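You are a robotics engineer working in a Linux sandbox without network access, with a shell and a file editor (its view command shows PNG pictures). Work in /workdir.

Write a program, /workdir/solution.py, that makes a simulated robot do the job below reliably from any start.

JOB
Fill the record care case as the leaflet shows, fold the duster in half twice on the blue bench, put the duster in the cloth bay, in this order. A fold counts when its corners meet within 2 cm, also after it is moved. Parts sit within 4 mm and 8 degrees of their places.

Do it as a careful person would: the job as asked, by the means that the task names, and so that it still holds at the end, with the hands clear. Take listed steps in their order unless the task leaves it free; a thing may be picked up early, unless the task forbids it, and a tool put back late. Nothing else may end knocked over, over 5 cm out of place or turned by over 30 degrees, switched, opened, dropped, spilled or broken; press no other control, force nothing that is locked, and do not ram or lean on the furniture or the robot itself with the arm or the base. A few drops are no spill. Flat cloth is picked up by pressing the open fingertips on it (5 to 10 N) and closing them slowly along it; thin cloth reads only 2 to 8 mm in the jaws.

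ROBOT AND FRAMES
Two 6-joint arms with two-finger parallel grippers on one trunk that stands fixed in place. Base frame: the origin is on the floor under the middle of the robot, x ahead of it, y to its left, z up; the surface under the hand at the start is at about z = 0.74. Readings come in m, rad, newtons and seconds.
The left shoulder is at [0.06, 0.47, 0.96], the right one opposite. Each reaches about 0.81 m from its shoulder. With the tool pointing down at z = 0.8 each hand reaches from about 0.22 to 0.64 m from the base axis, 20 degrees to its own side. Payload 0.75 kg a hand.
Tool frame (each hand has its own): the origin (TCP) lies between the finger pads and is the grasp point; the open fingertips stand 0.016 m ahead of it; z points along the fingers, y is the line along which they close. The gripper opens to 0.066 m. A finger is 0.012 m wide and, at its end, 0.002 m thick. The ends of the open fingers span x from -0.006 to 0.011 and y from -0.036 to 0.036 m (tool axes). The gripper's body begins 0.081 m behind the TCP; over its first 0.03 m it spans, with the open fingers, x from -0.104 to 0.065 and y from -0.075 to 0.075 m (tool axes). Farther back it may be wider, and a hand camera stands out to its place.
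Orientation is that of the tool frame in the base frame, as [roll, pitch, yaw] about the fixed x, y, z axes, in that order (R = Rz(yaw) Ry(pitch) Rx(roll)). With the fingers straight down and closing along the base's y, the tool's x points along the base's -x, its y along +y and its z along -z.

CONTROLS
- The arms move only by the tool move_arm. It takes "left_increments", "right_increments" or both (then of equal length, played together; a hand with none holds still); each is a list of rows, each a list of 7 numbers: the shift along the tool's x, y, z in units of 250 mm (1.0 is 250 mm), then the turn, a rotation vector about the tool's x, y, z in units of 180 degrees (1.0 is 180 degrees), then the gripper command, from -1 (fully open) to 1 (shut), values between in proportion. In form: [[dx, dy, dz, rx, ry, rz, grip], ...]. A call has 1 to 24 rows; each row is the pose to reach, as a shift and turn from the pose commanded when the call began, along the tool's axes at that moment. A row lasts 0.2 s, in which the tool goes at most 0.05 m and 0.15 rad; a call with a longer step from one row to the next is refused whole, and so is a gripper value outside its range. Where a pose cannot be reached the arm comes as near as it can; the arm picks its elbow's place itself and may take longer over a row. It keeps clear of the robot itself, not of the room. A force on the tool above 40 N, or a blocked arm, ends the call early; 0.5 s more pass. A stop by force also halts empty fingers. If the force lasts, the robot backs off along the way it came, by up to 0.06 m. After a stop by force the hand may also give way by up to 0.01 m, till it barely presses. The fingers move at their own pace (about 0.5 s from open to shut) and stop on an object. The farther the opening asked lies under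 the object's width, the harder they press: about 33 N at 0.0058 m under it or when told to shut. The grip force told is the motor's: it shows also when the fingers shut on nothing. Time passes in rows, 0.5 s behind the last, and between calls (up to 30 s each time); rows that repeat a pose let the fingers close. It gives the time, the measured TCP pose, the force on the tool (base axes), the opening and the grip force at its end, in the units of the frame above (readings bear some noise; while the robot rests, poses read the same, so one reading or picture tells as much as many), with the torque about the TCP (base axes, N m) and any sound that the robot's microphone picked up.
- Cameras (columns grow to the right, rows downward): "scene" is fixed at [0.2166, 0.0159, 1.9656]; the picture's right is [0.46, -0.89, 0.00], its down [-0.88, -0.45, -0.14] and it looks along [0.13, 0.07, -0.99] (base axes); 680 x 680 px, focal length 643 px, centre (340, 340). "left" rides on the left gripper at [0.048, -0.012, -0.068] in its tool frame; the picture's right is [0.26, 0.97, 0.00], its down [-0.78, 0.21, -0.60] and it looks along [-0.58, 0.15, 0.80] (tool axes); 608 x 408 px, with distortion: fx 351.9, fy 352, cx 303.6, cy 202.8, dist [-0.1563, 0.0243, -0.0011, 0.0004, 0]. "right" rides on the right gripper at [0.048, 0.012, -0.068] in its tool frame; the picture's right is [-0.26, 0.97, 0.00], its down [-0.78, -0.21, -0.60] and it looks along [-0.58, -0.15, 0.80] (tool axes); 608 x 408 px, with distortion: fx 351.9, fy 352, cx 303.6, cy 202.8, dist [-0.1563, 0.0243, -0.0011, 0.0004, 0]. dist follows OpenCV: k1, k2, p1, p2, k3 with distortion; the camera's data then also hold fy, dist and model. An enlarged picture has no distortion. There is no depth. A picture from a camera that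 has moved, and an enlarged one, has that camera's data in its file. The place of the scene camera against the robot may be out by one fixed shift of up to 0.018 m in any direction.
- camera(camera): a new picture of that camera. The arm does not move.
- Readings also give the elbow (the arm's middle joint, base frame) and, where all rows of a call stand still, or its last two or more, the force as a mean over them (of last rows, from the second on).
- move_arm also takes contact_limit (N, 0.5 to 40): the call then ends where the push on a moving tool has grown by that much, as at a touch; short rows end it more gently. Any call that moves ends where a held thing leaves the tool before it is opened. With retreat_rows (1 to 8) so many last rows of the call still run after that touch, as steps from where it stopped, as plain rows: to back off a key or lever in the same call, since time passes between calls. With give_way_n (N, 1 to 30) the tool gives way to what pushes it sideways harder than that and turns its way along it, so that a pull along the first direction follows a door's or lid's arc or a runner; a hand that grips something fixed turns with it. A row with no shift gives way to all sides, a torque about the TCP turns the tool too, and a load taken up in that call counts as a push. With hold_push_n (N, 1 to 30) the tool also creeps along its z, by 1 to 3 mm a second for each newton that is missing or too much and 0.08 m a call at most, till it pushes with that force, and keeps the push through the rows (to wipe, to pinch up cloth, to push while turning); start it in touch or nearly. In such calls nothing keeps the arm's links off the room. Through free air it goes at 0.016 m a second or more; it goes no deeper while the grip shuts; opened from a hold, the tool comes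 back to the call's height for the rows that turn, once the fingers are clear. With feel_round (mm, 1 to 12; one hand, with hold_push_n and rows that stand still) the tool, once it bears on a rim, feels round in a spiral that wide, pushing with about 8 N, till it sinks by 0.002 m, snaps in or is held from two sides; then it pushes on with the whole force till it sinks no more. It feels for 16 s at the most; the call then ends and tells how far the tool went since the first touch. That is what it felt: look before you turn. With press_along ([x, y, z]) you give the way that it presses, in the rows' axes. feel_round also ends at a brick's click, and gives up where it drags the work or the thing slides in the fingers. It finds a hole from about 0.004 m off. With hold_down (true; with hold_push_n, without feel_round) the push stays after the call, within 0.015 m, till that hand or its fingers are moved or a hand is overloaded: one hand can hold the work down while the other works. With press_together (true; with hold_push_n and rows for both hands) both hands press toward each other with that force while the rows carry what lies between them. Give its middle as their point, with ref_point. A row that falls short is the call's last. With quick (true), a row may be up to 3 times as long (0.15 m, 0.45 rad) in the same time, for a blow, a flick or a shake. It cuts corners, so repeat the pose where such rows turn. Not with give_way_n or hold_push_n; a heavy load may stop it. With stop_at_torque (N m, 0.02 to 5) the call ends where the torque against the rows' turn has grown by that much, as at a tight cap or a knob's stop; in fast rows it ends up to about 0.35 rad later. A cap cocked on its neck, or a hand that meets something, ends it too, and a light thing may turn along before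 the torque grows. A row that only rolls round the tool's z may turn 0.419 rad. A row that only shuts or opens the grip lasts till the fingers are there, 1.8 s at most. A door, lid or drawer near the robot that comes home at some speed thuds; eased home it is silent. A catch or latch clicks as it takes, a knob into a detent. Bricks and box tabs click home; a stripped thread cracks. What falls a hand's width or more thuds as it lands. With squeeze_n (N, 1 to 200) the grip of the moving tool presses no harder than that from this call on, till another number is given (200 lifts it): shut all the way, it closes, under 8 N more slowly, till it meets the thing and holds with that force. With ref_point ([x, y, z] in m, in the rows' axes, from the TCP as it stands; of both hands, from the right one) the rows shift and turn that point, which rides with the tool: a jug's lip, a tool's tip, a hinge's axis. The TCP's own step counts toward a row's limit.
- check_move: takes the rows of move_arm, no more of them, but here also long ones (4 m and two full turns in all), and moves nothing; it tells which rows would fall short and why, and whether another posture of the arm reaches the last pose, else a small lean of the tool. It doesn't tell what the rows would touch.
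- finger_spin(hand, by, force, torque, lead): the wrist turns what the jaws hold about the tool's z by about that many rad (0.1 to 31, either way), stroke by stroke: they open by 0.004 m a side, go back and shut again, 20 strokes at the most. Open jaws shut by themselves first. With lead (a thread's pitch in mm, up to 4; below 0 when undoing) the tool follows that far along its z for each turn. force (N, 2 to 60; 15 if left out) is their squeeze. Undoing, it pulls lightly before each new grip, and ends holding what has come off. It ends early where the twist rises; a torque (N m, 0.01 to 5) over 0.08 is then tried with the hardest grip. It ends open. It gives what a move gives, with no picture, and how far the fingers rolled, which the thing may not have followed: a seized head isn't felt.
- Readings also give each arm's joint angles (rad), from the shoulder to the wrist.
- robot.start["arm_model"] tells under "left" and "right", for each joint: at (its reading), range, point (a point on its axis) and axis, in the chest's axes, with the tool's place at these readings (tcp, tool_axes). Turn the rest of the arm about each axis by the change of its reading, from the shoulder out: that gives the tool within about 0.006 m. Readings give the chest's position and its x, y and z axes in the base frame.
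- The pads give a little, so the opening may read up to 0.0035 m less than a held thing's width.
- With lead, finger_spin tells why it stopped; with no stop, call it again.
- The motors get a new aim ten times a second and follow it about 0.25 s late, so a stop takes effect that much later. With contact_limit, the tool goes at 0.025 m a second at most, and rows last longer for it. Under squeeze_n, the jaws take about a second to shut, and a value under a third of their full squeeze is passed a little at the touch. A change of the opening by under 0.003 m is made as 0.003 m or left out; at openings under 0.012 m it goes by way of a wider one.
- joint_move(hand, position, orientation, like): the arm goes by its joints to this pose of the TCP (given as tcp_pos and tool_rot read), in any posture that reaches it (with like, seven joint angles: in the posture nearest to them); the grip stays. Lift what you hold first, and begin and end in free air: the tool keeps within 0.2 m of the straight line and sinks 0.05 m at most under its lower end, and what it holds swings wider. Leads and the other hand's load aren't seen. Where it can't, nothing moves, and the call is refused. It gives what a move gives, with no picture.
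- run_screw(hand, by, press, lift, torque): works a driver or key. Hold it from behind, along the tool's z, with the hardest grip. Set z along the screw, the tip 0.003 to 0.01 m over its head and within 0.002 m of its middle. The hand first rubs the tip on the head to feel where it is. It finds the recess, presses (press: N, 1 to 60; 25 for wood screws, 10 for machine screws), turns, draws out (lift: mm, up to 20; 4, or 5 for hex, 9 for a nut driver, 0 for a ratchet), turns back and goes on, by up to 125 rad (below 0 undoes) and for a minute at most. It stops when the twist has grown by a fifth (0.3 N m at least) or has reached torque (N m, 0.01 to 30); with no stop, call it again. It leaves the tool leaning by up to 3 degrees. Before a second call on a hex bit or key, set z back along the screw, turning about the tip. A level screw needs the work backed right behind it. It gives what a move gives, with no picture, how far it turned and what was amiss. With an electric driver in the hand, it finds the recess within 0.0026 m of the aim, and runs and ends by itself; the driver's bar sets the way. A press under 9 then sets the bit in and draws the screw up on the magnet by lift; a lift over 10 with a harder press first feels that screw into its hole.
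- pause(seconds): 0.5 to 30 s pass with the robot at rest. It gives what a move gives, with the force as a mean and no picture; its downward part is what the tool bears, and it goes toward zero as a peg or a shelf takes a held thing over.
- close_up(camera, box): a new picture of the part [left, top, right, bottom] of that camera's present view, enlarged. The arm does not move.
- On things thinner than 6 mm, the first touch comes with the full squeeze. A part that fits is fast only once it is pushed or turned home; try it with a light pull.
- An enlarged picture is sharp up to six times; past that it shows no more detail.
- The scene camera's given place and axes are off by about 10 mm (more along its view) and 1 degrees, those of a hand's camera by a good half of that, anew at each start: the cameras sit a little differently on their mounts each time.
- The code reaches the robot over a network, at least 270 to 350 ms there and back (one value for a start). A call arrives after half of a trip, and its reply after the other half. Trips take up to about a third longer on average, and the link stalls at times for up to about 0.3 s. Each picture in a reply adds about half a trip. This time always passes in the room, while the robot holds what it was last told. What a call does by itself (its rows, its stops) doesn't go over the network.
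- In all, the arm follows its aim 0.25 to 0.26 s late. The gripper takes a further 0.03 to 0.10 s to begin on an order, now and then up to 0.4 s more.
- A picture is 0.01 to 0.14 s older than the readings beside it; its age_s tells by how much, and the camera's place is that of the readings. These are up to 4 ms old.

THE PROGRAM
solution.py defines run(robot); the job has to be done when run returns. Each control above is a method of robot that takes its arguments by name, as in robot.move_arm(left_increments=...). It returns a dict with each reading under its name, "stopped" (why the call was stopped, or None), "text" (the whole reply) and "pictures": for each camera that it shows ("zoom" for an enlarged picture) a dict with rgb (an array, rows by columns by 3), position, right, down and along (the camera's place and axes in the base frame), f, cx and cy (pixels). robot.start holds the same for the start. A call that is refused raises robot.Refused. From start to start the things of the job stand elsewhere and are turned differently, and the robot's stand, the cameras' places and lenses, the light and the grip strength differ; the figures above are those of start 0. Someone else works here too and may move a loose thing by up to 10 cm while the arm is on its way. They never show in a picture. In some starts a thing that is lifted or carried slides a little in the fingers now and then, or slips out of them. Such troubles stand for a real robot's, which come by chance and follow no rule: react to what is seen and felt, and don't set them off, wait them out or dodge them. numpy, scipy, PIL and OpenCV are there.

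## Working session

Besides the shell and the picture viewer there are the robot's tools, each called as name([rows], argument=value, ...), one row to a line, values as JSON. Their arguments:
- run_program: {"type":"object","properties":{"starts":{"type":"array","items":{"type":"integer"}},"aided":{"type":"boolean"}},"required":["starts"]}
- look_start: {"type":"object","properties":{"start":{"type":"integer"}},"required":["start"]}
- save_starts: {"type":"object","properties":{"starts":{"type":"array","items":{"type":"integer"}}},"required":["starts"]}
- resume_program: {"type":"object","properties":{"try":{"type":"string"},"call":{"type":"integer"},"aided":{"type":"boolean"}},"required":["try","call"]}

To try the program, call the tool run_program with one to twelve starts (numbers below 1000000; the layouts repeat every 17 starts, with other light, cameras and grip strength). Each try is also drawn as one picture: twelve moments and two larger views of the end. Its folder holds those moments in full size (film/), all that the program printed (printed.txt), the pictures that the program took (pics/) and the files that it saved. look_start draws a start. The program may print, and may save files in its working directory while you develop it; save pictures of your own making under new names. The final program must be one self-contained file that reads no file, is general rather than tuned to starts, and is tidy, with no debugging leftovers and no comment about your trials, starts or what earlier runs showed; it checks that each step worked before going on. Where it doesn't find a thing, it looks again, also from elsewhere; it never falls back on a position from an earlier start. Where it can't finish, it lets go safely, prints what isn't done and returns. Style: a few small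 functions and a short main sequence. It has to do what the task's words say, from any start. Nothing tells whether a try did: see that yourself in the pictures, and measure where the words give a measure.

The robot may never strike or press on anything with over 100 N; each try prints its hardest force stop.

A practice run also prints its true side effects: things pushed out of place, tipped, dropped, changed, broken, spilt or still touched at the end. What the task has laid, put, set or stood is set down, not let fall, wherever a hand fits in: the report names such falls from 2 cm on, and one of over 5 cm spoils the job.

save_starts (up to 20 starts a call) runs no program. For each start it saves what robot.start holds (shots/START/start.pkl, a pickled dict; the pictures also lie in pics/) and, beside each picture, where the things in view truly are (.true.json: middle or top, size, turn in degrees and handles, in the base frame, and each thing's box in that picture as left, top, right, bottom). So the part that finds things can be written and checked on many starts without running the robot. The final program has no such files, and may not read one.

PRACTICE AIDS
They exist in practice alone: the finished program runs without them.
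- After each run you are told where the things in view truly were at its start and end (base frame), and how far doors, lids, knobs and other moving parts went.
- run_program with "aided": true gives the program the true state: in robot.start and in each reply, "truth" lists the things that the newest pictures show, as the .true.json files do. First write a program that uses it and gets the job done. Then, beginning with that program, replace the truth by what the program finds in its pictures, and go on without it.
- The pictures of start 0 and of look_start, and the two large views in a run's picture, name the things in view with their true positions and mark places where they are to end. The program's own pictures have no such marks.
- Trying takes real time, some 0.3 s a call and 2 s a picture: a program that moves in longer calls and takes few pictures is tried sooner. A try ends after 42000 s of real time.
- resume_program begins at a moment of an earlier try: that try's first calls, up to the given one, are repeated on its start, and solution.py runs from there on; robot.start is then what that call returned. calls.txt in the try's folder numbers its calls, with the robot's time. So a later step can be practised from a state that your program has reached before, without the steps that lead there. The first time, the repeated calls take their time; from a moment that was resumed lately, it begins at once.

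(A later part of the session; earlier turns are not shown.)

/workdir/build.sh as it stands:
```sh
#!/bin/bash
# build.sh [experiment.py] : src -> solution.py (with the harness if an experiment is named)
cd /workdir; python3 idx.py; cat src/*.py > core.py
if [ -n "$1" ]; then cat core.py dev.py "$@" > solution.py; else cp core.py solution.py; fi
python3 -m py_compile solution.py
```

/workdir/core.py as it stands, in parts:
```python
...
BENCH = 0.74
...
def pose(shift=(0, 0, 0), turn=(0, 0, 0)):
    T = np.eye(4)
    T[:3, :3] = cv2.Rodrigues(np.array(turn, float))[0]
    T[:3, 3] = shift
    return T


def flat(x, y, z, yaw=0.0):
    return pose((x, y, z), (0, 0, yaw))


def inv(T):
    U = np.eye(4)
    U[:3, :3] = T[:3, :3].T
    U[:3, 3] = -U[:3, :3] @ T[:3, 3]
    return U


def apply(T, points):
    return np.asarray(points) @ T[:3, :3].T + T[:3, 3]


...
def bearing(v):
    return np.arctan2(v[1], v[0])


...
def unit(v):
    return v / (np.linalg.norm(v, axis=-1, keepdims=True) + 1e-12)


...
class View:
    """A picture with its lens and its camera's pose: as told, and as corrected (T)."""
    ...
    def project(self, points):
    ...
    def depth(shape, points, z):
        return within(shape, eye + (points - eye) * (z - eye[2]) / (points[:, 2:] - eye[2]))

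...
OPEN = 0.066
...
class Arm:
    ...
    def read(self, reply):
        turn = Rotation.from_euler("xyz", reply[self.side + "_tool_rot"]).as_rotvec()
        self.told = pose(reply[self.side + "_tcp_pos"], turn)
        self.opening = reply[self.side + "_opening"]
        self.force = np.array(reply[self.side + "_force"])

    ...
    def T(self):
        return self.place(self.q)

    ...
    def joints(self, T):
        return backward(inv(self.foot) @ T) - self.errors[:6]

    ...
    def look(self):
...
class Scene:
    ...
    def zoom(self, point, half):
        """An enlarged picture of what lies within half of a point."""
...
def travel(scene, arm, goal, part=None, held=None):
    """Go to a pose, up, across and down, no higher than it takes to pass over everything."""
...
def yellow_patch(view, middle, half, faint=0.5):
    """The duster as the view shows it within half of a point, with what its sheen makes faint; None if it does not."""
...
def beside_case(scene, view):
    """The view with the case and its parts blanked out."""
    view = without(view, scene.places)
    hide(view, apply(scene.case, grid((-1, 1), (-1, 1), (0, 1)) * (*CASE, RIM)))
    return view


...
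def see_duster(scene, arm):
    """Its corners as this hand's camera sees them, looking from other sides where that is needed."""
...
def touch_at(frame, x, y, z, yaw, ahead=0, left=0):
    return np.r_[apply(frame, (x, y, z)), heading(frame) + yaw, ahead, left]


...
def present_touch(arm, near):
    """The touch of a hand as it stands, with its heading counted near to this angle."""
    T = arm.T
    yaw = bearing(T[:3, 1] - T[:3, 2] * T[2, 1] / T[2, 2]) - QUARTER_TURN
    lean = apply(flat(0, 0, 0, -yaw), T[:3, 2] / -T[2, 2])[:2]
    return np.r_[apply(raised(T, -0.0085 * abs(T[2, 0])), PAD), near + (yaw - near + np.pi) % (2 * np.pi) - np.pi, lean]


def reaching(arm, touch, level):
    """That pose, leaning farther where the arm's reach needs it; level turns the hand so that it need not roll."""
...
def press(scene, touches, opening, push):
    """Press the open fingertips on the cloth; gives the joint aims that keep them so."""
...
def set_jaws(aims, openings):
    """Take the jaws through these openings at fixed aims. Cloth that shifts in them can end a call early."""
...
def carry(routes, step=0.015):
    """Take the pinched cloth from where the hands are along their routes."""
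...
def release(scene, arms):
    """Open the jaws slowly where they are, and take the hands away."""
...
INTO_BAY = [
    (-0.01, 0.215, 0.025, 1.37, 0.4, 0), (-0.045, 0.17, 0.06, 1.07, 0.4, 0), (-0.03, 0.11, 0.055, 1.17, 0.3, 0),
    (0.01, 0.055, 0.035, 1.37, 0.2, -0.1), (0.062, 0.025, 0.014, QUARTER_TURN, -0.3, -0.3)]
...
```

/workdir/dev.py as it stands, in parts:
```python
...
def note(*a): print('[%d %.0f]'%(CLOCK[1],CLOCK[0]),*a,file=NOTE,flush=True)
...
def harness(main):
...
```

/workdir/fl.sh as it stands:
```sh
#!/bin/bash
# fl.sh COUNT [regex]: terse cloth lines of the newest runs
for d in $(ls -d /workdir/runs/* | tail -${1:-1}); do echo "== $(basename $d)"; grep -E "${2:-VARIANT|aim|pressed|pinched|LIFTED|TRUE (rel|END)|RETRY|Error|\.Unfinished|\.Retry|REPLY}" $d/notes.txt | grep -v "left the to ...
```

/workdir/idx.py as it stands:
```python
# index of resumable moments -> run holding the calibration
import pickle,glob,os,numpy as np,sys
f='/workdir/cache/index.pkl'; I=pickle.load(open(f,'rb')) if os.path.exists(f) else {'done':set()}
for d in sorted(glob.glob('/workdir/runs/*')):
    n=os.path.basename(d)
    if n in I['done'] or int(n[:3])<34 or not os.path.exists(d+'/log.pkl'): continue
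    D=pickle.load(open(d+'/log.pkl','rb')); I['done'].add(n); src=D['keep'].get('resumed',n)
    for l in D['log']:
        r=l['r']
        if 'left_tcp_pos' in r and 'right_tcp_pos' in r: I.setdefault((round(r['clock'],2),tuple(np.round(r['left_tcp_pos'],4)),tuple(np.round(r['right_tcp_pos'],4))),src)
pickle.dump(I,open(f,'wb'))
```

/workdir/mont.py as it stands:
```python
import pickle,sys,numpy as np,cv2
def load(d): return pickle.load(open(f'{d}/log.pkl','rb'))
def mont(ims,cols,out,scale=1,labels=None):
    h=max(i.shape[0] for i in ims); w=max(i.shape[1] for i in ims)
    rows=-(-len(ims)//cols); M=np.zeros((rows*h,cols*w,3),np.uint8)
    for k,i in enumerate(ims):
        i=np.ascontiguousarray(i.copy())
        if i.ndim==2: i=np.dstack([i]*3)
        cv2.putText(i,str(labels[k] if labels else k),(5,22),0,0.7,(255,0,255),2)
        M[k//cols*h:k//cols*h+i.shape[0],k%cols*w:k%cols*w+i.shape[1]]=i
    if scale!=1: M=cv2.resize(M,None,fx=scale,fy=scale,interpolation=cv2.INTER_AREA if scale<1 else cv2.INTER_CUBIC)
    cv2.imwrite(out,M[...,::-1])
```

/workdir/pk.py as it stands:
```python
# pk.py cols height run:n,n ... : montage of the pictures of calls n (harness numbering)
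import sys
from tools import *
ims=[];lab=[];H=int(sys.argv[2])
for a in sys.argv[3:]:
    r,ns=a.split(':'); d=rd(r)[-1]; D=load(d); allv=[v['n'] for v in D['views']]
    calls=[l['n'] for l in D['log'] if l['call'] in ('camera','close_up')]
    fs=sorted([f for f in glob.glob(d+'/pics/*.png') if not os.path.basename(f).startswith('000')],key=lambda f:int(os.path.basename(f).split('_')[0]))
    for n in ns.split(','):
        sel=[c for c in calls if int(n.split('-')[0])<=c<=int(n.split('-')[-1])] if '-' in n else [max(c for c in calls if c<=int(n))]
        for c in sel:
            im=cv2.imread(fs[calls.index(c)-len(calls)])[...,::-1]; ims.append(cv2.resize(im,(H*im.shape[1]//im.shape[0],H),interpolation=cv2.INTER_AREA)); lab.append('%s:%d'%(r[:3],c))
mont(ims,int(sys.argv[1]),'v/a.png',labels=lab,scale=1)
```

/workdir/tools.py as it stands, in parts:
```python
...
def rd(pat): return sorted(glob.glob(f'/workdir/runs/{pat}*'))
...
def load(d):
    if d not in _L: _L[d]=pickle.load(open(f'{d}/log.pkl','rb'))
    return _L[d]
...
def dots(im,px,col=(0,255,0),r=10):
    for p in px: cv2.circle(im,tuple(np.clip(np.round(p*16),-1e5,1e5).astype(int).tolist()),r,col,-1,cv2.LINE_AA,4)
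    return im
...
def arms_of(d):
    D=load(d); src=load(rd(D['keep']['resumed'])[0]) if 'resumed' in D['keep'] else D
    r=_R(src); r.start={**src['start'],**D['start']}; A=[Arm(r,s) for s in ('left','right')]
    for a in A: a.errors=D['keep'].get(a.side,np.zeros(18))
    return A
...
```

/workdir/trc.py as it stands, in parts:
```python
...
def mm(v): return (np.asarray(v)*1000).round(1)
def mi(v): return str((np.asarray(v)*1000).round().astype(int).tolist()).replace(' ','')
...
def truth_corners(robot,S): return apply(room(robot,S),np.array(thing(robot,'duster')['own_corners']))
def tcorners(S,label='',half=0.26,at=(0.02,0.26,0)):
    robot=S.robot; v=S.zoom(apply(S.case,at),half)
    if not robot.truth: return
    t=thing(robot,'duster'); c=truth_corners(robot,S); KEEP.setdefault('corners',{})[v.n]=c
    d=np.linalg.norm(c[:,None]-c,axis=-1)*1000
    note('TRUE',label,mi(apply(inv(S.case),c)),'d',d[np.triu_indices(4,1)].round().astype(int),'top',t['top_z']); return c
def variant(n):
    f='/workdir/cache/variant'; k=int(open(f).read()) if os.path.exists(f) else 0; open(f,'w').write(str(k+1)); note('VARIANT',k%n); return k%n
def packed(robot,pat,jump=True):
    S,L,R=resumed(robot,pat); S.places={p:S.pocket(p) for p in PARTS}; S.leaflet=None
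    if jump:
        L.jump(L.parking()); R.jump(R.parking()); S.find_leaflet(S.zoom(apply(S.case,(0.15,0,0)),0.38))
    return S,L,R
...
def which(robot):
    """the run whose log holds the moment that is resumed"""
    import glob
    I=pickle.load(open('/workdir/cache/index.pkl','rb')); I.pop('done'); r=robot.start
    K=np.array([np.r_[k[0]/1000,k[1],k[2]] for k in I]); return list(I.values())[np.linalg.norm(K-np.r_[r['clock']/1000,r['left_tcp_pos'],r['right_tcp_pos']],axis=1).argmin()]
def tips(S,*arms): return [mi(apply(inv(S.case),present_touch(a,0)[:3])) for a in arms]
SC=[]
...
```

View /workdir/v/a.png

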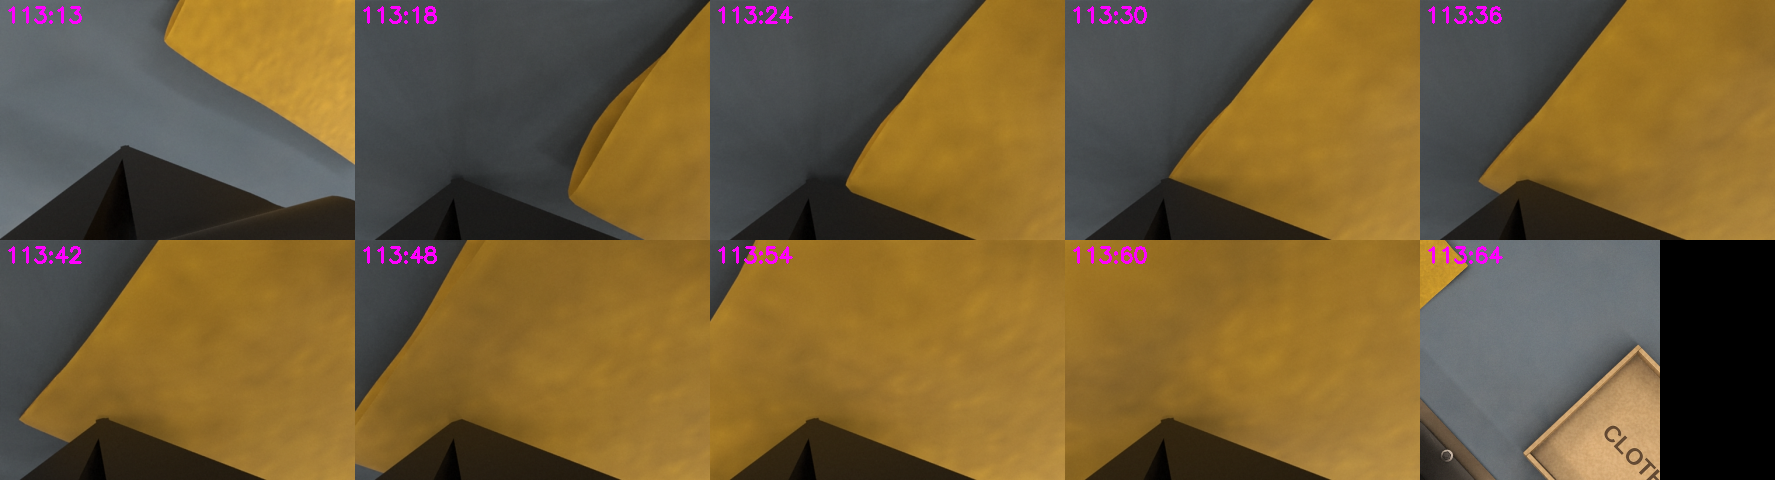

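```bash
cd /workdir
cat src/10_geometry.py | sed -n 1,112p | grep -n "PAD\|^def \|^[A-Z]" | cut -c1-170; sed -n 1,75p src/20_vision.py; cat tools.py | head -40
```

```text
3:All poses are 4x4 matrices in one room frame: that of the scene camera, levelled on the case.
4:The case also serves as the target on which both arms are calibrated.
18:BENCH = 0.74
31:def pose(shift=(0, 0, 0), turn=(0, 0, 0)):
38:def flat(x, y, z, yaw=0.0):
42:def inv(T):
49:def apply(T, points):
53:def twist(T):
58:def bearing(v):
62:def heading(T):
66:def raised(T, height):
70:def blend(A, B, share):
75:def tool(point, yaw, tilt=0.0):
80:def unit(v):
84:def lift(points, z):
88:def grid(*axes):
92:def outside(core, radius, points):
98:def outline(core, radius, spacing):

# ---------------------------------------------------------------- pictures

class View:
    """A picture with its lens and its camera's pose: as told, and as corrected (T)."""

    def __init__(self, picture):
        self.rgb = picture["rgb"]
        self.smooth = cv2.GaussianBlur(self.rgb.astype(np.float32), (0, 0), 0.8)
        self.focal = np.array([picture["f"], picture.get("fy", picture["f"])])
        self.centre = np.array([picture["cx"], picture["cy"]]) - 0.5
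        self.dist = np.array(picture.get("dist", np.zeros(5)), float)
        axes = np.column_stack([picture[k] for k in ("right", "down", "along")])
        self.told = self.T = pose(picture["position"], Rotation.from_matrix(axes).as_rotvec())
        self.hidden = np.zeros(self.rgb.shape[:2], np.uint8)
        sample = self.smooth[::8, ::8].reshape(-1, 3) + 8
        blue = sample[:, 2] / sample[:, 0]
        self.bench = np.median(sample[blue >= np.quantile(blue, 0.7)], axis=0)  # the bluest large thing in a wide view

    def project(self, points):
        d = (points - self.T[:3, 3]) @ self.T[:3, :3]
        depth = np.maximum(d[..., 2], 1e-3)
        x, y = d[..., 0] / depth, d[..., 1] / depth
        k1, k2, p1, p2, k3 = self.dist
        r2 = np.minimum(x * x + y * y, 2.0)
        gain = 1 + r2 * (k1 + r2 * (k2 + r2 * k3))
        bent = [x * gain + 2 * p1 * x * y + p2 * (r2 + 2 * x * x), y * gain + 2 * p2 * x * y + p1 * (r2 + 2 * y * y)]
        return np.stack(bent, -1) * self.focal + self.centre

    def shows(self, pixels, margin=3):
        height, width = self.hidden.shape
        u, v = np.moveaxis(np.clip(pixels, 0, (width - 1, height - 1)).astype(int), -1, 0)
        return (u >= margin) & (u < width - margin) & (v >= margin) & (v < height - margin) & (self.hidden[v, u] == 0)

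    def colours(self, pixels):
        """Colours at a table of pixels (rows x columns x 2)."""
        return cv2.remap(self.smooth, pixels.astype(np.float32), None, cv2.INTER_LINEAR, borderMode=cv2.BORDER_REPLICATE)

    def tints(self, pixels):
        """Those colours against that of the bench, as PAINTS has them."""
        return np.log((self.colours(pixels) + 8) / self.bench) @ np.array([[3, 0, 1], [-3, -3, 1], [0, 3, 1]]) / 3

    def top_view(self, xs, ys, z):
        """The picture as a map of the plane at height z, and where it is known."""
        pixels = self.project(lift(grid(xs, ys), z)).reshape(len(xs), len(ys), 2)
        return self.colours(pixels), self.shows(pixels)


def edge_pixels(view, edges, T):
    """Those edge points of a model at T that the view can see, with their pixels and normals there."""
    points, tangents = edges(apply(inv(T), view.T[:3, 3]))
    pixels = view.project(apply(T, points))
    along = unit(view.project(apply(T, points + 1e-4 * tangents)) - pixels)
    seen = view.shows(pixels)
    return points[seen], pixels[seen], along[seen] @ [[0, -1], [1, 0]]


def find_edges(view, pixels, normals, span, signed):
    """Offset and strength of the sharpest step in colour (signed: rise in red) along each normal."""
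    steps = np.arange(-span - 1, span + 1.01, 0.5)
    line = pixels[:, None] + steps[:, None] * normals[:, None]
    side = (normals @ [[0, 1], [-1, 0]])[:, None]
    profile = sum(view.colours(line + k * side) for k in (-1, 0, 1)) / 3
    rise = profile[:, 2:] - profile[:, :-2]
    rise = rise[..., 0] if signed else np.linalg.norm(rise, axis=-1) / 1.5
    peak = (rise[:, 1:-1] >= rise[:, :-2]) & (rise[:, 1:-1] >= rise[:, 2:])
    merit = peak * np.sqrt(np.maximum(rise[:, 1:-1], 0)) * np.exp(-0.7 * (steps[2:-2] / span) ** 2)
    best = merit.argmax(1)
    a, b, c = (rise[np.arange(len(best)), best + k] for k in range(3))
    offset = steps[best + 2] + 0.25 * np.clip((a - c) / np.minimum(a - 2 * b + c, -1e-6), -1, 1)
    return offset, np.where(merit.max(1) > 0, b, 0)


def align(view, edges, T, sigma, spans, signed=False):
    """Move a model from T, about as far as sigma allows, till its edges lie on those of the picture.
import pickle,glob,json,cv2,numpy as np,os
from mont import mont
from core import *
np.set_printoptions(precision=4,suppress=True,linewidth=200)
def rd(pat): return sorted(glob.glob(f'/workdir/runs/{pat}*'))
_L={}
def load(d):
    if d not in _L: _L[d]=pickle.load(open(f'{d}/log.pkl','rb'))
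    return _L[d]
_M={}
def view(d,n):
    D=load(d); v=[v for v in D['views'] if v['n']==n][0]
    if d not in _M:
        fs=[f for f in sorted(glob.glob(f'{d}/pics/*.json')) if not f.endswith('true.json') and not os.path.basename(f).startswith('000')]
        fs.sort(key=lambda f:int(os.path.basename(f).split('_')[0])); _M[d]=[(f,json.load(open(f))) for f in fs]
    ns=[l['n'] for l in D['log'] if l['call'] in ('camera','close_up')]; f=_M[d][ns.index(n)-len(ns)][0]
    V=View(dict(v['meta'],rgb=cv2.imread(f[:-5]+'.png')[...,::-1].copy())); V.T=v['T']; V.n=n; V.file=f; V.bench=v.get('bench',V.bench)
    V.hidden=np.unpackbits(v['hidden'])[:V.hidden.size].reshape(V.hidden.shape); return V
def dots(im,px,col=(0,255,0),r=10):
    for p in px: cv2.circle(im,tuple(np.clip(np.round(p*16),-1e5,1e5).astype(int).tolist()),r,col,-1,cv2.LINE_AA,4)
    return im
def overlay(v,edges,T,im=None,col=(0,255,0),r=10):
    im=np.ascontiguousarray(v.rgb.copy()) if im is None else im
    cs,_=cv2.findContours(v.hidden,0,1); cv2.drawContours(im,cs,-1,(255,0,0),1)
    return dots(im,edge_pixels(v,edges,T)[1],col,r)
class _R:
    def __init__(s,D): s.start=D['start']
def arms_of(d):
    D=load(d); src=load(rd(D['keep']['resumed'])[0]) if 'resumed' in D['keep'] else D
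    r=_R(src); r.start={**src['start'],**D['start']}; A=[Arm(r,s) for s in ('left','right')]
    for a in A: a.errors=D['keep'].get(a.side,np.zeros(18))
    return A
def skeleton(a,q):
    """told-frame points with radii"""
    T=a.shoulder@forward(q); up=a.shoulder@pose(turn=(0,0,q[0]))@pose(turn=(0,q[1]+CRANK,0))@pose((0,0,UPPER)); wr=apply(T,(0,0,-HAND))
    link=np.vstack([np.linspace(up[:3,3],wr,12),np.linspace(wr,apply(T,(0,0,-0.11)),5)])
    box=np.vstack([grid(np.linspace(-0.105,-0.04,4),np.linspace(-0.04,0.04,4),(-0.085,-0.13)),grid(np.linspace(-0.03,0.034,3),np.linspace(-0.075,0.075,7),(-0.065,-0.1)),grid([0.067],(-0.025,0.025),(-0.066,-0.1))])
    return np.vstack([link,apply(T,box)]),np.r_[np.full(len(link),0.035),np.zeros(len(box))]
def apart(L,qL,R,qR):
    (a,ra),(b,rb)=skeleton(L,qL),skeleton(R,qR); return (np.linalg.norm(a[:,None]-b,axis=-1)-ra[:,None]-rb).min()
```

```bash
cd /workdir && grep -n "PAD *=" -r src; cat > t34.py <<'EOF'
from tools import *
d=rd('113')[0]; D=load(d); L,R=arms_of(d)
fs=sorted([f for f in glob.glob(d+'/pics/*_zoom.json')],key=lambda f:int(os.path.basename(f).split('_')[0]))
for f in fs[-9:-6]:
    m=json.load(open(f)); im=cv2.imread(f[:-5]+'.png'); print(f,im.shape,{k:m[k] for k in m if k in('f','cx','cy')})
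f=fs[-8]; m=json.load(open(f)); im=cv2.imread(f[:-5]+'.png')
V=View(dict(m,rgb=im[...,::-1].copy()))
l=[l for l in D['log'] if l['n']==23][0]; R.read(l['r'])
rel=inv(R.told)@V.told; V.T=R.T@pose(R.errors[12:15],R.errors[15:])@rel
im=cv2.resize(im,None,fx=2,fy=2)
for x,c in ((0.011,(0,0,255)),(0.008,(0,255,0)),(0.006,(255,0,0)),(0.0025,(255,255,0))):
    px=V.project(apply(R.T,np.array([[x,-0.002,0.016],[x,0.002,0.016]])))*2+0.5; dots(im,px,c,40)
cv2.imwrite('v/a.png',im)
EOF
python3 t34.py
```

```text
src/40_plan.py:6:PAD = np.array([0.0025, 0, 0.016])  # between the fingertips
/workdir/runs/113_start7/pics/394_zoom.json (410, 608, 3) {'f': 879.7, 'cx': 177.2, 'cy': 491.8}
/workdir/runs/113_start7/pics/400_zoom.json (410, 608, 3) {'f': 879.7, 'cx': 177.2, 'cy': 491.8}
/workdir/runs/113_start7/pics/407_zoom.json (410, 608, 3) {'f': 879.7, 'cx': 177.2, 'cy': 491.8}
```

View /workdir/v/a.png

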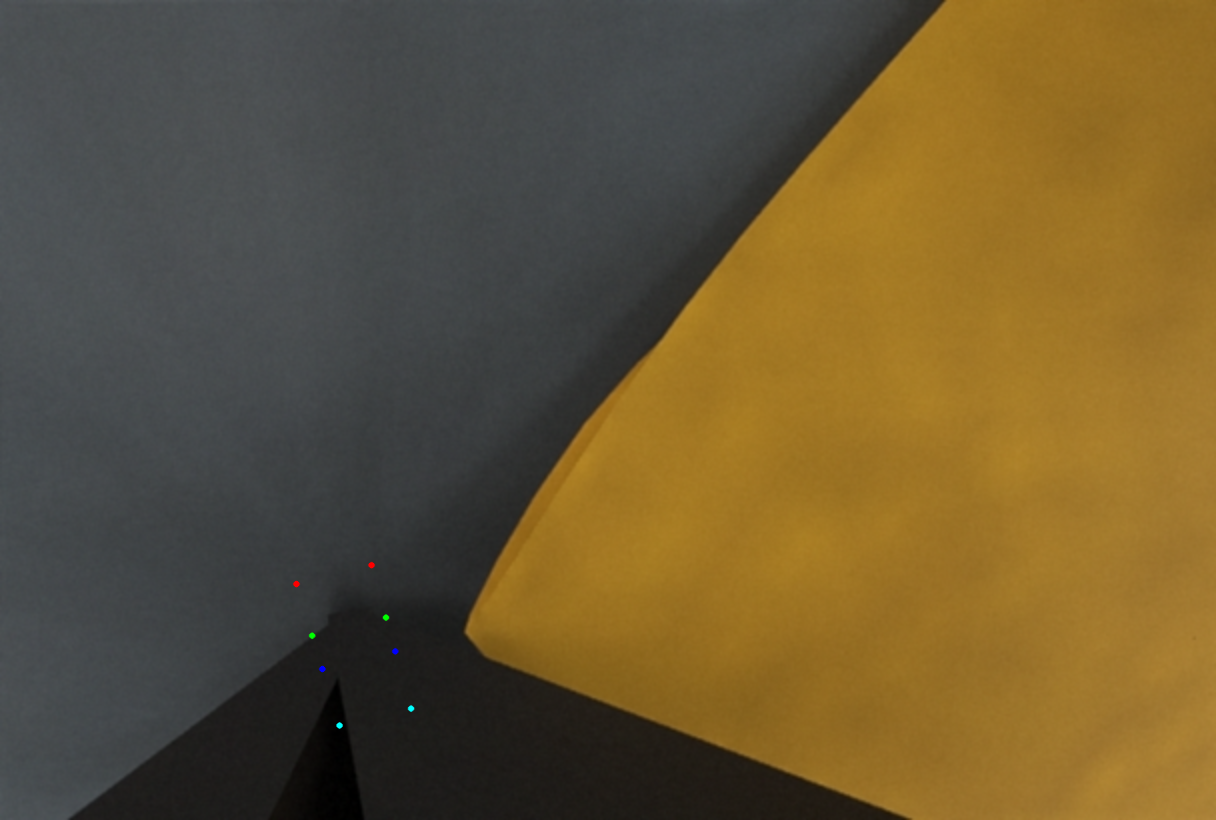

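```bash
cd /workdir && cat > p3.py <<'EOF'
def see_tip(scene,arm,guess,yaw):
    left=flat(0,0,0,yaw)[:3,1]; arm.grip=OPEN
    travel(scene,arm,reaching(arm,np.r_[guess+0.015*left+(0,0,0.035),yaw,0.3,0],True))
    area=yellow_patch(beside_case(scene,arm.look()),guess+0.03*left,0.07).area; depth=area@left
    return area[depth<depth.min()+0.001].mean(0)

def scoop(scene,arm,tip,yaw,w0,gap,d0,d1,push,pics=True):
    ahead,left=flat(0,0,0,yaw)[:3,:2].T; anchor=tip+(w0-gap)*left+0.004*ahead
    ws=np.linspace(w0,0,11); ds=np.linspace(d0,d1,11)
    ts=[np.r_[anchor-w/2*left,yaw,0.3,min(d/max(w,1e-3),0.15)] for w,d in zip(ws,ds)]
    aim=press(scene,{arm:ts[0]},w0,push)[arm]
    qs=[arm.joints(reaching(arm,t,True)) for t in ts]
    tr=[]
    for k,(q,w) in enumerate(zip(qs,ws)):
        if k: set_jaws({arm:aim+q-qs[0]},[w]+[0]*(k==10))
        t=present_touch(arm,yaw); lf=flat(0,0,0,t[3])[:3,1]
        tr.append((round(arm.opening*1000),round((t[:3]-arm.opening/2*lf-tip)@left*1000),round((t[2]-BENCH)*1000,1),round(float(arm.T[2,1]*arm.opening*1000),1),round(arm.force[2])))
        if pics and k in(0,3,5,7,10): scene.robot.close_up(camera=arm.side,box=[230,10,470,190])
    note('trace',str(tr[::2]).replace(' ',''))
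    try: carry({arm:[present_touch(arm,yaw)+(0,0,0.01,0,0,0)]},0.004)
    finally: note('pinched',mm(arm.opening).item())
    if pics: scene.robot.close_up(camera=arm.side,box=[230,10,470,190])

def into_bay(S,R):
    turn=np.pi/4; route=[touch_at(S.case, *touch) for touch in INTO_BAY]
    for t in route:
        lean=apply(flat(0,0,0,turn),np.r_[t[4:],0])[:2]; t[3]-=turn; t[4:]=lean; t[:2]+=(-0.016,0.008)
    carry({R: route}); note('pinched end',mm(R.opening).item()); release(S,[R]); tcorners(S,'END',0.16,(0,0.06,0))
EOF
cat > e56.py <<'EOF'
def main(robot):
    S,L,R=packed(robot,which(robot)); SC.append(S); tcorners(S,'q')
    corners=see_duster(S,R); yaw=bearing(corners[3]-corners[1])-np.pi/2
    tip=see_tip(S,R,corners[1],yaw); note('tip off',mi(tip-corners[1]))
    scoop(S,R,tip,yaw,0.04,0.002,0.0015,0.0012,20)
    robot.camera(camera='scene'); note('TRUE rel',mi(apply(inv(S.case),truth_corners(robot,S))))
    into_bay(S,R)
run=harness(main)
EOF
./build.sh trc.py p3.py e56.py
```

```text
(no output)
```

resume_program(try="097_start7", call=322, aided=true)

```text
start 7: the program ran to its end; ended at 937 s after 44 calls; force stops 0; side effects: none; picture: runs/114_start7/film.png
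truly, at the start (base frame, m): wash bottle middle [0.683, -0.301, 0.788], turned -70.0 degrees; stylus fluid bottle middle [0.623, -0.301, 0.771], turned -59.0 degrees; stylus brush middle [0.65, -0.492, 0.761], turned -99.0 degrees; record weight middle [0.635, -0.212, 0.762], turned -78.0 degrees; single adapter middle [0.541, -0.311, 0.754], turned -95.0 degrees; bubble level middle [0.613, -0.451, 0.753], turned -89.0 degrees; record brush middle [0.543, -0.22, 0.755], turned -88.0 degrees; spare stylus pod middle [0.684, -0.413, 0.756], turned -61.0 degrees; duster middle [0.47, 0.071, 0.742], its own corners [[0.301, 0.19, 0.741], [0.341, -0.085, 0.741], [0.637, -0.054, 0.741], [0.594, 0.238, 0.741]], 98% lying open; blue bench top [0.625, -0.1, 0.74], turned -90.0 degrees; cloth bay top [0.4, -0.271, 0.746], turned -90.0 degrees; record care case middle [0.4, -0.355, 0.755], turned -90.0 degrees
truly, at the end (base frame, m): wash bottle middle [0.466, -0.4, 0.794], turned -130.0 degrees; stylus fluid bottle middle [0.468, -0.457, 0.777], turned -89.0 degrees; stylus brush middle [0.467, -0.508, 0.767], turned 171.0 degrees; record weight middle [0.401, -0.404, 0.768], turned 11.0 degrees; single adapter middle [0.401, -0.464, 0.76], turned -155.0 degrees; bubble level middle [0.401, -0.513, 0.759], turned -149.0 degrees; record brush middle [0.334, -0.426, 0.761], turned 90.0 degrees; spare stylus pod middle [0.335, -0.51, 0.762], turned 1.0 degrees; duster middle [0.402, -0.269, 0.749], its own corners [[0.355, -0.18, 0.747], [0.342, -0.195, 0.75], [0.343, -0.191, 0.749], [0.353, -0.18, 0.747]], 26% lying open; blue bench top [0.625, -0.1, 0.74], turned -90.0 degrees; cloth bay top [0.4, -0.271, 0.746], turned -90.0 degrees
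```

```bash
cd /workdir && W=200 ./fl.sh 1 'tip|trace|press|pinch|TRUE|Err|REPLY' ; python3 pk.py 4 270 114:12-90
```

```text
== 114_start7
4 TRUE q [[-128,569,1],[-131,571,3],[-130,573,2],[-130,568,1]] d [4 5 2 2 4 5] top 0.754
13 tip off [-2,4,0]
15 pressed [r [1,1,3] roll 0.039 lean 0.46 22.0]
31 trace [40,-1,2.5,1.6,22,33,5,2.5,1.5,20,23,15,2.5,1.3,21,15,22,2.7,1.1,21,8,29,2.6,1.1,22,3,34,3.0,0.4,22]
32 pinched 2.6
34 TRUE rel [[-123,564,1],[-124,565,3],[-125,567,2],[-124,563,1]]
36 pinched end 2.6
43 TRUE released [[-45,175,7],[-58,160,10],[-57,164,9],[-47,175,7]] d [20 16 2 4 19 15] top 0.769
44 TRUE END [[-45,175,7],[-58,160,10],[-57,164,9],[-47,175,7]] d [20 16 2 4 19 15] top 0.769
```

```bash
cd /workdir && ls -d runs/* | tail -2 && python3 pk.py 4 270 114:12-90
```

```text
runs/113_start7
runs/114_start7
```

View /workdir/v/a.png

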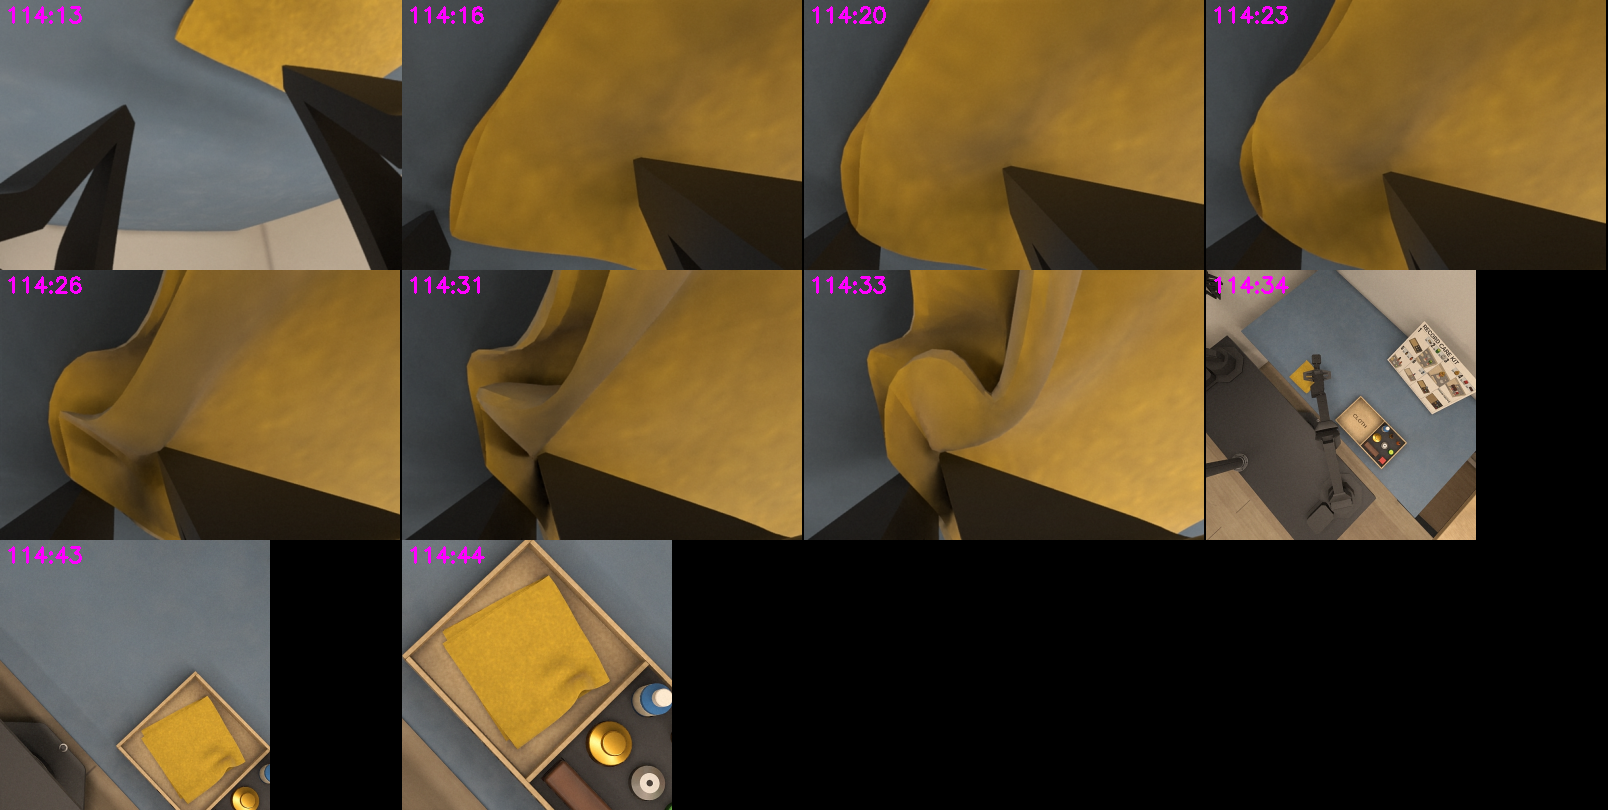

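```bash
cd /workdir
cat >> p3.py <<'EOF'

def drag(S,R,route,pics=False):
    for t in route:
        t=np.array(t,float); t[:3]/=1000; t[3]=np.radians(t[3])
        carry({R:[touch_at(S.case,*t)]},0.01)
        if pics: S.zoom(apply(S.case,(0,0.19,0)),0.22)
        else: S.robot.camera(camera='scene')
        c=apply(inv(S.case),truth_corners(S.robot,S)); o=apply(inv(S.case),present_touch(R,0)[:3]); u=unit(c.mean(0)[:2]-o[:2]); n=np.array([-u[1],u[0]])
        note('way',*tips(S,R),'rot',round(np.degrees(bearing(u))-135),'len',mi((c[:,:2]-o[:2])@u),'fan',mi((c[:,:2]-c[0,:2])@n),'z',mi(c[:,2]))
    release(S,[R]); tcorners(S,'END',0.16,(0,0.06,0))
ROUTES=[
 [(-26,223,25,33,.28,.28),(-61,178,60,16,.28,.28),(-46,118,55,22,.2,.2),(-6,63,35,33,.2,.07),(46,33,14,45,0,-.42)],
 [(35,205,40,40,.3,.4),(62,160,42,25,.3,.4),(58,110,30,0,.3,.4),(15,60,20,-25,.3,.3),(-60,22,14,-45,.3,0)],
 [(10,205,40,30,.3,.4),(-15,160,42,10,.3,.4),(-25,110,25,5,.3,.4),(0,55,16,25,.3,.3),(58,25,14,45,0,-.3)],
 [(25,205,40,35,.3,.4),(32,160,42,25,.3,.4),(42,110,25,20,.3,.4),(50,60,16,15,.3,.3),(58,25,14,15,0,-.3)],
]
EOF
cat > e57.py <<'EOF'
def main(robot):
    S,L,R=packed(robot,which(robot),jump=False); SC.append(S); V=variant(4)
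    note('now',*tips(S,R),present_touch(R,1).round(2),R.opening)
    drag(S,R,ROUTES[V],True)
run=harness(main)
EOF
echo 0 > cache/variant; ./build.sh trc.py p3.py e57.py; sed -n '352,359p' runs/114_start7/calls.txt | cut -c1-100
```

```text
352 899.0 s move_arm
353 899.3 s close_up
354 901.7 s move_arm
355 902.0 s close_up
356 902.5 s camera
357 908.4 s move_arm
358 912.9 s move_arm
359 914.1 s move_arm
```

resume_program(try="114_start7", call=354, aided=true)

```text
start 7: the program ran to its end; ended at 944 s after 19 calls; force stops 0; side effects: none; picture: runs/115_start7/film.png
truly, at the start (base frame, m): wash bottle middle [0.683, -0.301, 0.788], turned -70.0 degrees; stylus fluid bottle middle [0.623, -0.301, 0.771], turned -59.0 degrees; stylus brush middle [0.65, -0.492, 0.761], turned -99.0 degrees; record weight middle [0.635, -0.212, 0.762], turned -78.0 degrees; single adapter middle [0.541, -0.311, 0.754], turned -95.0 degrees; bubble level middle [0.613, -0.451, 0.753], turned -89.0 degrees; record brush middle [0.543, -0.22, 0.755], turned -88.0 degrees; spare stylus pod middle [0.684, -0.413, 0.756], turned -61.0 degrees; duster middle [0.47, 0.071, 0.742], its own corners [[0.301, 0.19, 0.741], [0.341, -0.085, 0.741], [0.637, -0.054, 0.741], [0.594, 0.238, 0.741]], 98% lying open; blue bench top [0.625, -0.1, 0.74], turned -90.0 degrees; cloth bay top [0.4, -0.271, 0.746], turned -90.0 degrees; record care case middle [0.4, -0.355, 0.755], turned -90.0 degrees
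truly, at the end (base frame, m): wash bottle middle [0.466, -0.4, 0.794], turned -130.0 degrees; stylus fluid bottle middle [0.468, -0.457, 0.777], turned -89.0 degrees; stylus brush middle [0.467, -0.508, 0.767], turned 171.0 degrees; record weight middle [0.401, -0.404, 0.768], turned 11.0 degrees; single adapter middle [0.401, -0.464, 0.76], turned -155.0 degrees; bubble level middle [0.401, -0.513, 0.759], turned -149.0 degrees; record brush middle [0.334, -0.426, 0.761], turned 90.0 degrees; spare stylus pod middle [0.335, -0.51, 0.762], turned 1.0 degrees; duster middle [0.402, -0.269, 0.749], its own corners [[0.355, -0.18, 0.747], [0.342, -0.195, 0.75], [0.343, -0.191, 0.749], [0.353, -0.181, 0.747]], 26% lying open; blue bench top [0.625, -0.1, 0.74], turned -90.0 degrees; cloth bay top [0.4, -0.271, 0.746], turned -90.0 degrees
```

resume_program(try="114_start7", call=354, aided=true)

```text
start 7: the program ran to its end; ended at 949 s after 19 calls; force stops 0; side effects: none; picture: runs/116_start7/film.png
truly, at the start (base frame, m): wash bottle middle [0.683, -0.301, 0.788], turned -70.0 degrees; stylus fluid bottle middle [0.623, -0.301, 0.771], turned -59.0 degrees; stylus brush middle [0.65, -0.492, 0.761], turned -99.0 degrees; record weight middle [0.635, -0.212, 0.762], turned -78.0 degrees; single adapter middle [0.541, -0.311, 0.754], turned -95.0 degrees; bubble level middle [0.613, -0.451, 0.753], turned -89.0 degrees; record brush middle [0.543, -0.22, 0.755], turned -88.0 degrees; spare stylus pod middle [0.684, -0.413, 0.756], turned -61.0 degrees; duster middle [0.47, 0.071, 0.742], its own corners [[0.301, 0.19, 0.741], [0.341, -0.085, 0.741], [0.637, -0.054, 0.741], [0.594, 0.238, 0.741]], 98% lying open; blue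 bench top [0.625, -0.1, 0.74], turned -90.0 degrees; cloth bay top [0.4, -0.271, 0.746], turned -90.0 degrees; record care case middle [0.4, -0.355, 0.755], turned -90.0 degrees
truly, at the end (base frame, m): wash bottle middle [0.466, -0.4, 0.794], turned -130.0 degrees; stylus fluid bottle middle [0.468, -0.457, 0.777], turned -89.0 degrees; stylus brush middle [0.467, -0.508, 0.767], turned 171.0 degrees; record weight middle [0.401, -0.404, 0.768], turned 11.0 degrees; single adapter middle [0.401, -0.464, 0.76], turned -155.0 degrees; bubble level middle [0.401, -0.513, 0.759], turned -149.0 degrees; record brush middle [0.334, -0.426, 0.761], turned 90.0 degrees; spare stylus pod middle [0.335, -0.51, 0.762], turned 1.0 degrees; duster middle [0.397, -0.289, 0.749], its own corners [[0.49, -0.246, 0.747], [0.475, -0.237, 0.75], [0.481, -0.236, 0.749], [0.489, -0.244, 0.747]], 25% lying open; blue bench top [0.625, -0.1, 0.74], turned -90.0 degrees; cloth bay top [0.4, -0.271, 0.746], turned -90.0 degrees
```

```bash
cd /workdir && W=200 ./fl.sh 2 'now|way|END|Err|REPLY'; python3 pk.py 7 260 115:1-90 116:1-90
```

```text
== 115_start7
0 now [3,461,13] [0.39 0.14 0.75 0.85 0.46 0.16] 0.0026
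3 way [-25,223,27] rot -31 len [165,157,162,165] fan [0,10,9,2] z [1,4,3,1]
5 way [-62,179,60] rot -49 len [147,139,145,147] fan [0,10,10,2] z [1,4,3,1]
7 way [-46,119,56] rot -36 len [159,149,156,159] fan [0,20,16,2] z [1,4,3,1]
9 way [-5,64,35] rot -25 len [136,132,134,134] fan [0,19,16,3] z [60,54,58,62]
11 way [46,35,17] rot -8 len [166,161,164,167] fan [0,20,16,2] z [7,10,9,7]
19 TRUE END [[-45,175,7],[-58,160,10],[-57,164,9],[-47,174,7]] d [20 16 2 4 18 14] top 0.768
== 116_start7
0 now [3,461,13] [0.39 0.14 0.75 0.85 0.46 0.16] 0.0026
3 way [35,205,41] rot -22 len [160,152,157,160] fan [0,11,10,2] z [1,4,3,1]
5 way [62,160,43] rot -30 len [161,153,158,162] fan [0,14,11,2] z [1,4,3,1]
7 way [58,111,31] rot -52 len [164,154,161,164] fan [0,13,10,2] z [1,4,3,1]
9 way [16,60,22] rot -75 len [168,156,163,167] fan [0,15,12,2] z [29,43,44,39]
11 way [-60,23,15] rot -103 len [172,163,169,172] fan [0,15,14,1] z [7,10,9,7]
19 TRUE END [[90,109,7],[75,118,10],[81,119,9],[89,111,7]] d [18 14 2 6 16 11] top 0.772
```

View /workdir/v/a.png

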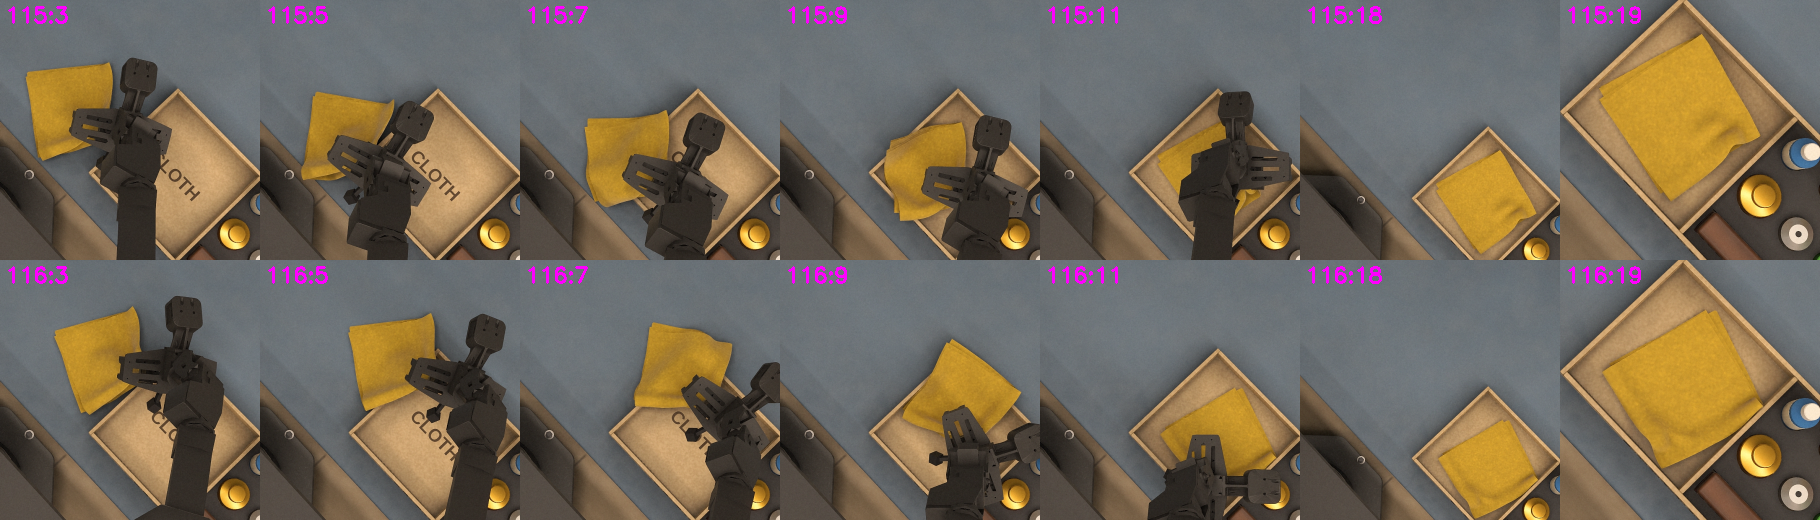

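```bash
cd /workdir
cat > p3.py <<'EOF'
def see_tip(scene,arm,guess,yaw):
    left=flat(0,0,0,yaw)[:3,1]; arm.grip=OPEN
    travel(scene,arm,reaching(arm,np.r_[guess+0.015*left+(0,0,0.035),yaw,0.3,0],True))
    area=yellow_patch(beside_case(scene,arm.look()),guess+0.03*left,0.07).area; depth=area@left
    return area[depth<depth.min()+0.001].mean(0)

def scoop(scene,arm,tip,yaw,w0,gap,d0,d1,push,fore,pics=True):
    ahead,left=flat(0,0,0,yaw)[:3,:2].T; anchor=tip+(w0-gap)*left+fore*ahead
    ws=np.linspace(w0,0,11); ds=np.linspace(d0,d1,11)
    ts=[np.r_[anchor-w/2*left,yaw,0.2,min(d/max(w,1e-3),0.15)] for w,d in zip(ws,ds)]
    aim=press(scene,{arm:ts[0]},w0,push)[arm]
    qs=[arm.joints(reaching(arm,t,True)) for t in ts]
    tr=[]
    for k,(q,w) in enumerate(zip(qs,ws)):
        if k: set_jaws({arm:aim+q-qs[0]},[w]+[0]*(k==10))
        t=present_touch(arm,yaw); lf=flat(0,0,0,t[3])[:3,1]
        tr.append((round(arm.opening*1000),round((t[:3]-arm.opening/2*lf-tip)@left*1000),round((t[2]-BENCH)*1000,1),round(float(arm.T[2,1]*arm.opening*1000),1)))
        if pics and k in(0,4,7,10): scene.robot.close_up(camera=arm.side,box=[230,10,470,190])
    note('trace',str(tr[::2]).replace(' ',''))
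    try: carry({arm:[present_touch(arm,yaw)+(0,0,0.01,0,0,0)]},0.004)
    finally: note('pinched',mm(arm.opening).item())
    if pics: scene.robot.close_up(camera=arm.side,box=[230,10,470,190])

def offs(S,R,label):
    S.robot.camera(camera='scene')
    c=apply(inv(S.case),truth_corners(S.robot,S)); o=apply(inv(S.case),present_touch(R,0)[:3]); u=unit(c.mean(0)[:2]-o[:2]); n=np.array([-u[1],u[0]])
    note(label,*tips(S,R),'rot',round(np.degrees(bearing(u))-135),'len',mi((c[:,:2]-c[0,:2])@u),'fan',mi((c[:,:2]-c[0,:2])@n))
def drag(S,R,route,turn=0):
    offs(S,R,'way')
    for k,t in enumerate(route):
        t=np.array(t,float); t[:3]/=1000; t[3]=np.radians(t[3])+turn
        carry({R:[touch_at(S.case,*t)]},0.01)
        if k in(0,len(route)-1): offs(S,R,'way')
    release(S,[R]); tcorners(S,'END',0.16,(0,0.06,0))
CURVE=[(35,215,38,42,.3,.4),(68,165,42,22,.3,.4),(65,115,30,-3,.3,.4),(25,70,20,-23,.3,.3),(-48,36,14,-35,.3,0.2)]
EOF
cat > e56.py <<'EOF'
def main(robot):
    S,L,R=packed(robot,which(robot)); SC.append(S); V=variant(9)
    corners=see_duster(S,R); yaw=bearing(corners[3]-corners[1])-np.pi/2
    tip=see_tip(S,R,corners[1],yaw); note('tip off',mi(tip-corners[1]))
    turn,w0,gap,fore=[(0,.04,.002,.008),(0.7,.04,.004,.016),(0,.03,.002,.008)][V]
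    scoop(S,R,tip,yaw+turn,w0,gap,0.0015,0.0012,20,fore)
    drag(S,R,CURVE,turn)
run=harness(main)
EOF
echo 0 > cache/variant; ./build.sh trc.py p3.py e56.py
```

```text
(no output)
```

resume_program(try="097_start7", call=322, aided=true)

```text
start 7: the program ran to its end; ended at 950 s after 49 calls; force stops 0; side effects: none; picture: runs/117_start7/film.png
truly, at the start (base frame, m): wash bottle middle [0.683, -0.301, 0.788], turned -70.0 degrees; stylus fluid bottle middle [0.623, -0.301, 0.771], turned -59.0 degrees; stylus brush middle [0.65, -0.492, 0.761], turned -99.0 degrees; record weight middle [0.635, -0.212, 0.762], turned -78.0 degrees; single adapter middle [0.541, -0.311, 0.754], turned -95.0 degrees; bubble level middle [0.613, -0.451, 0.753], turned -89.0 degrees; record brush middle [0.543, -0.22, 0.755], turned -88.0 degrees; spare stylus pod middle [0.684, -0.413, 0.756], turned -61.0 degrees; duster middle [0.47, 0.071, 0.742], its own corners [[0.301, 0.19, 0.741], [0.341, -0.085, 0.741], [0.637, -0.054, 0.741], [0.594, 0.238, 0.741]], 98% lying open; blue bench top [0.625, -0.1, 0.74], turned -90.0 degrees; cloth bay top [0.4, -0.271, 0.746], turned -90.0 degrees; record care case middle [0.4, -0.355, 0.755], turned -90.0 degrees
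truly, at the end (base frame, m): wash bottle middle [0.466, -0.4, 0.794], turned -130.0 degrees; stylus fluid bottle middle [0.468, -0.457, 0.777], turned -89.0 degrees; stylus brush middle [0.467, -0.508, 0.767], turned 171.0 degrees; record weight middle [0.401, -0.404, 0.768], turned 11.0 degrees; single adapter middle [0.401, -0.464, 0.76], turned -155.0 degrees; bubble level middle [0.401, -0.513, 0.759], turned -149.0 degrees; record brush middle [0.334, -0.426, 0.761], turned 90.0 degrees; spare stylus pod middle [0.335, -0.51, 0.762], turned 1.0 degrees; duster middle [0.403, -0.27, 0.749], its own corners [[0.493, -0.221, 0.747], [0.476, -0.212, 0.75], [0.483, -0.212, 0.749], [0.491, -0.219, 0.747]], 27% lying open; blue bench top [0.625, -0.1, 0.74], turned -90.0 degrees; cloth bay top [0.4, -0.271, 0.746], turned -90.0 degrees
```

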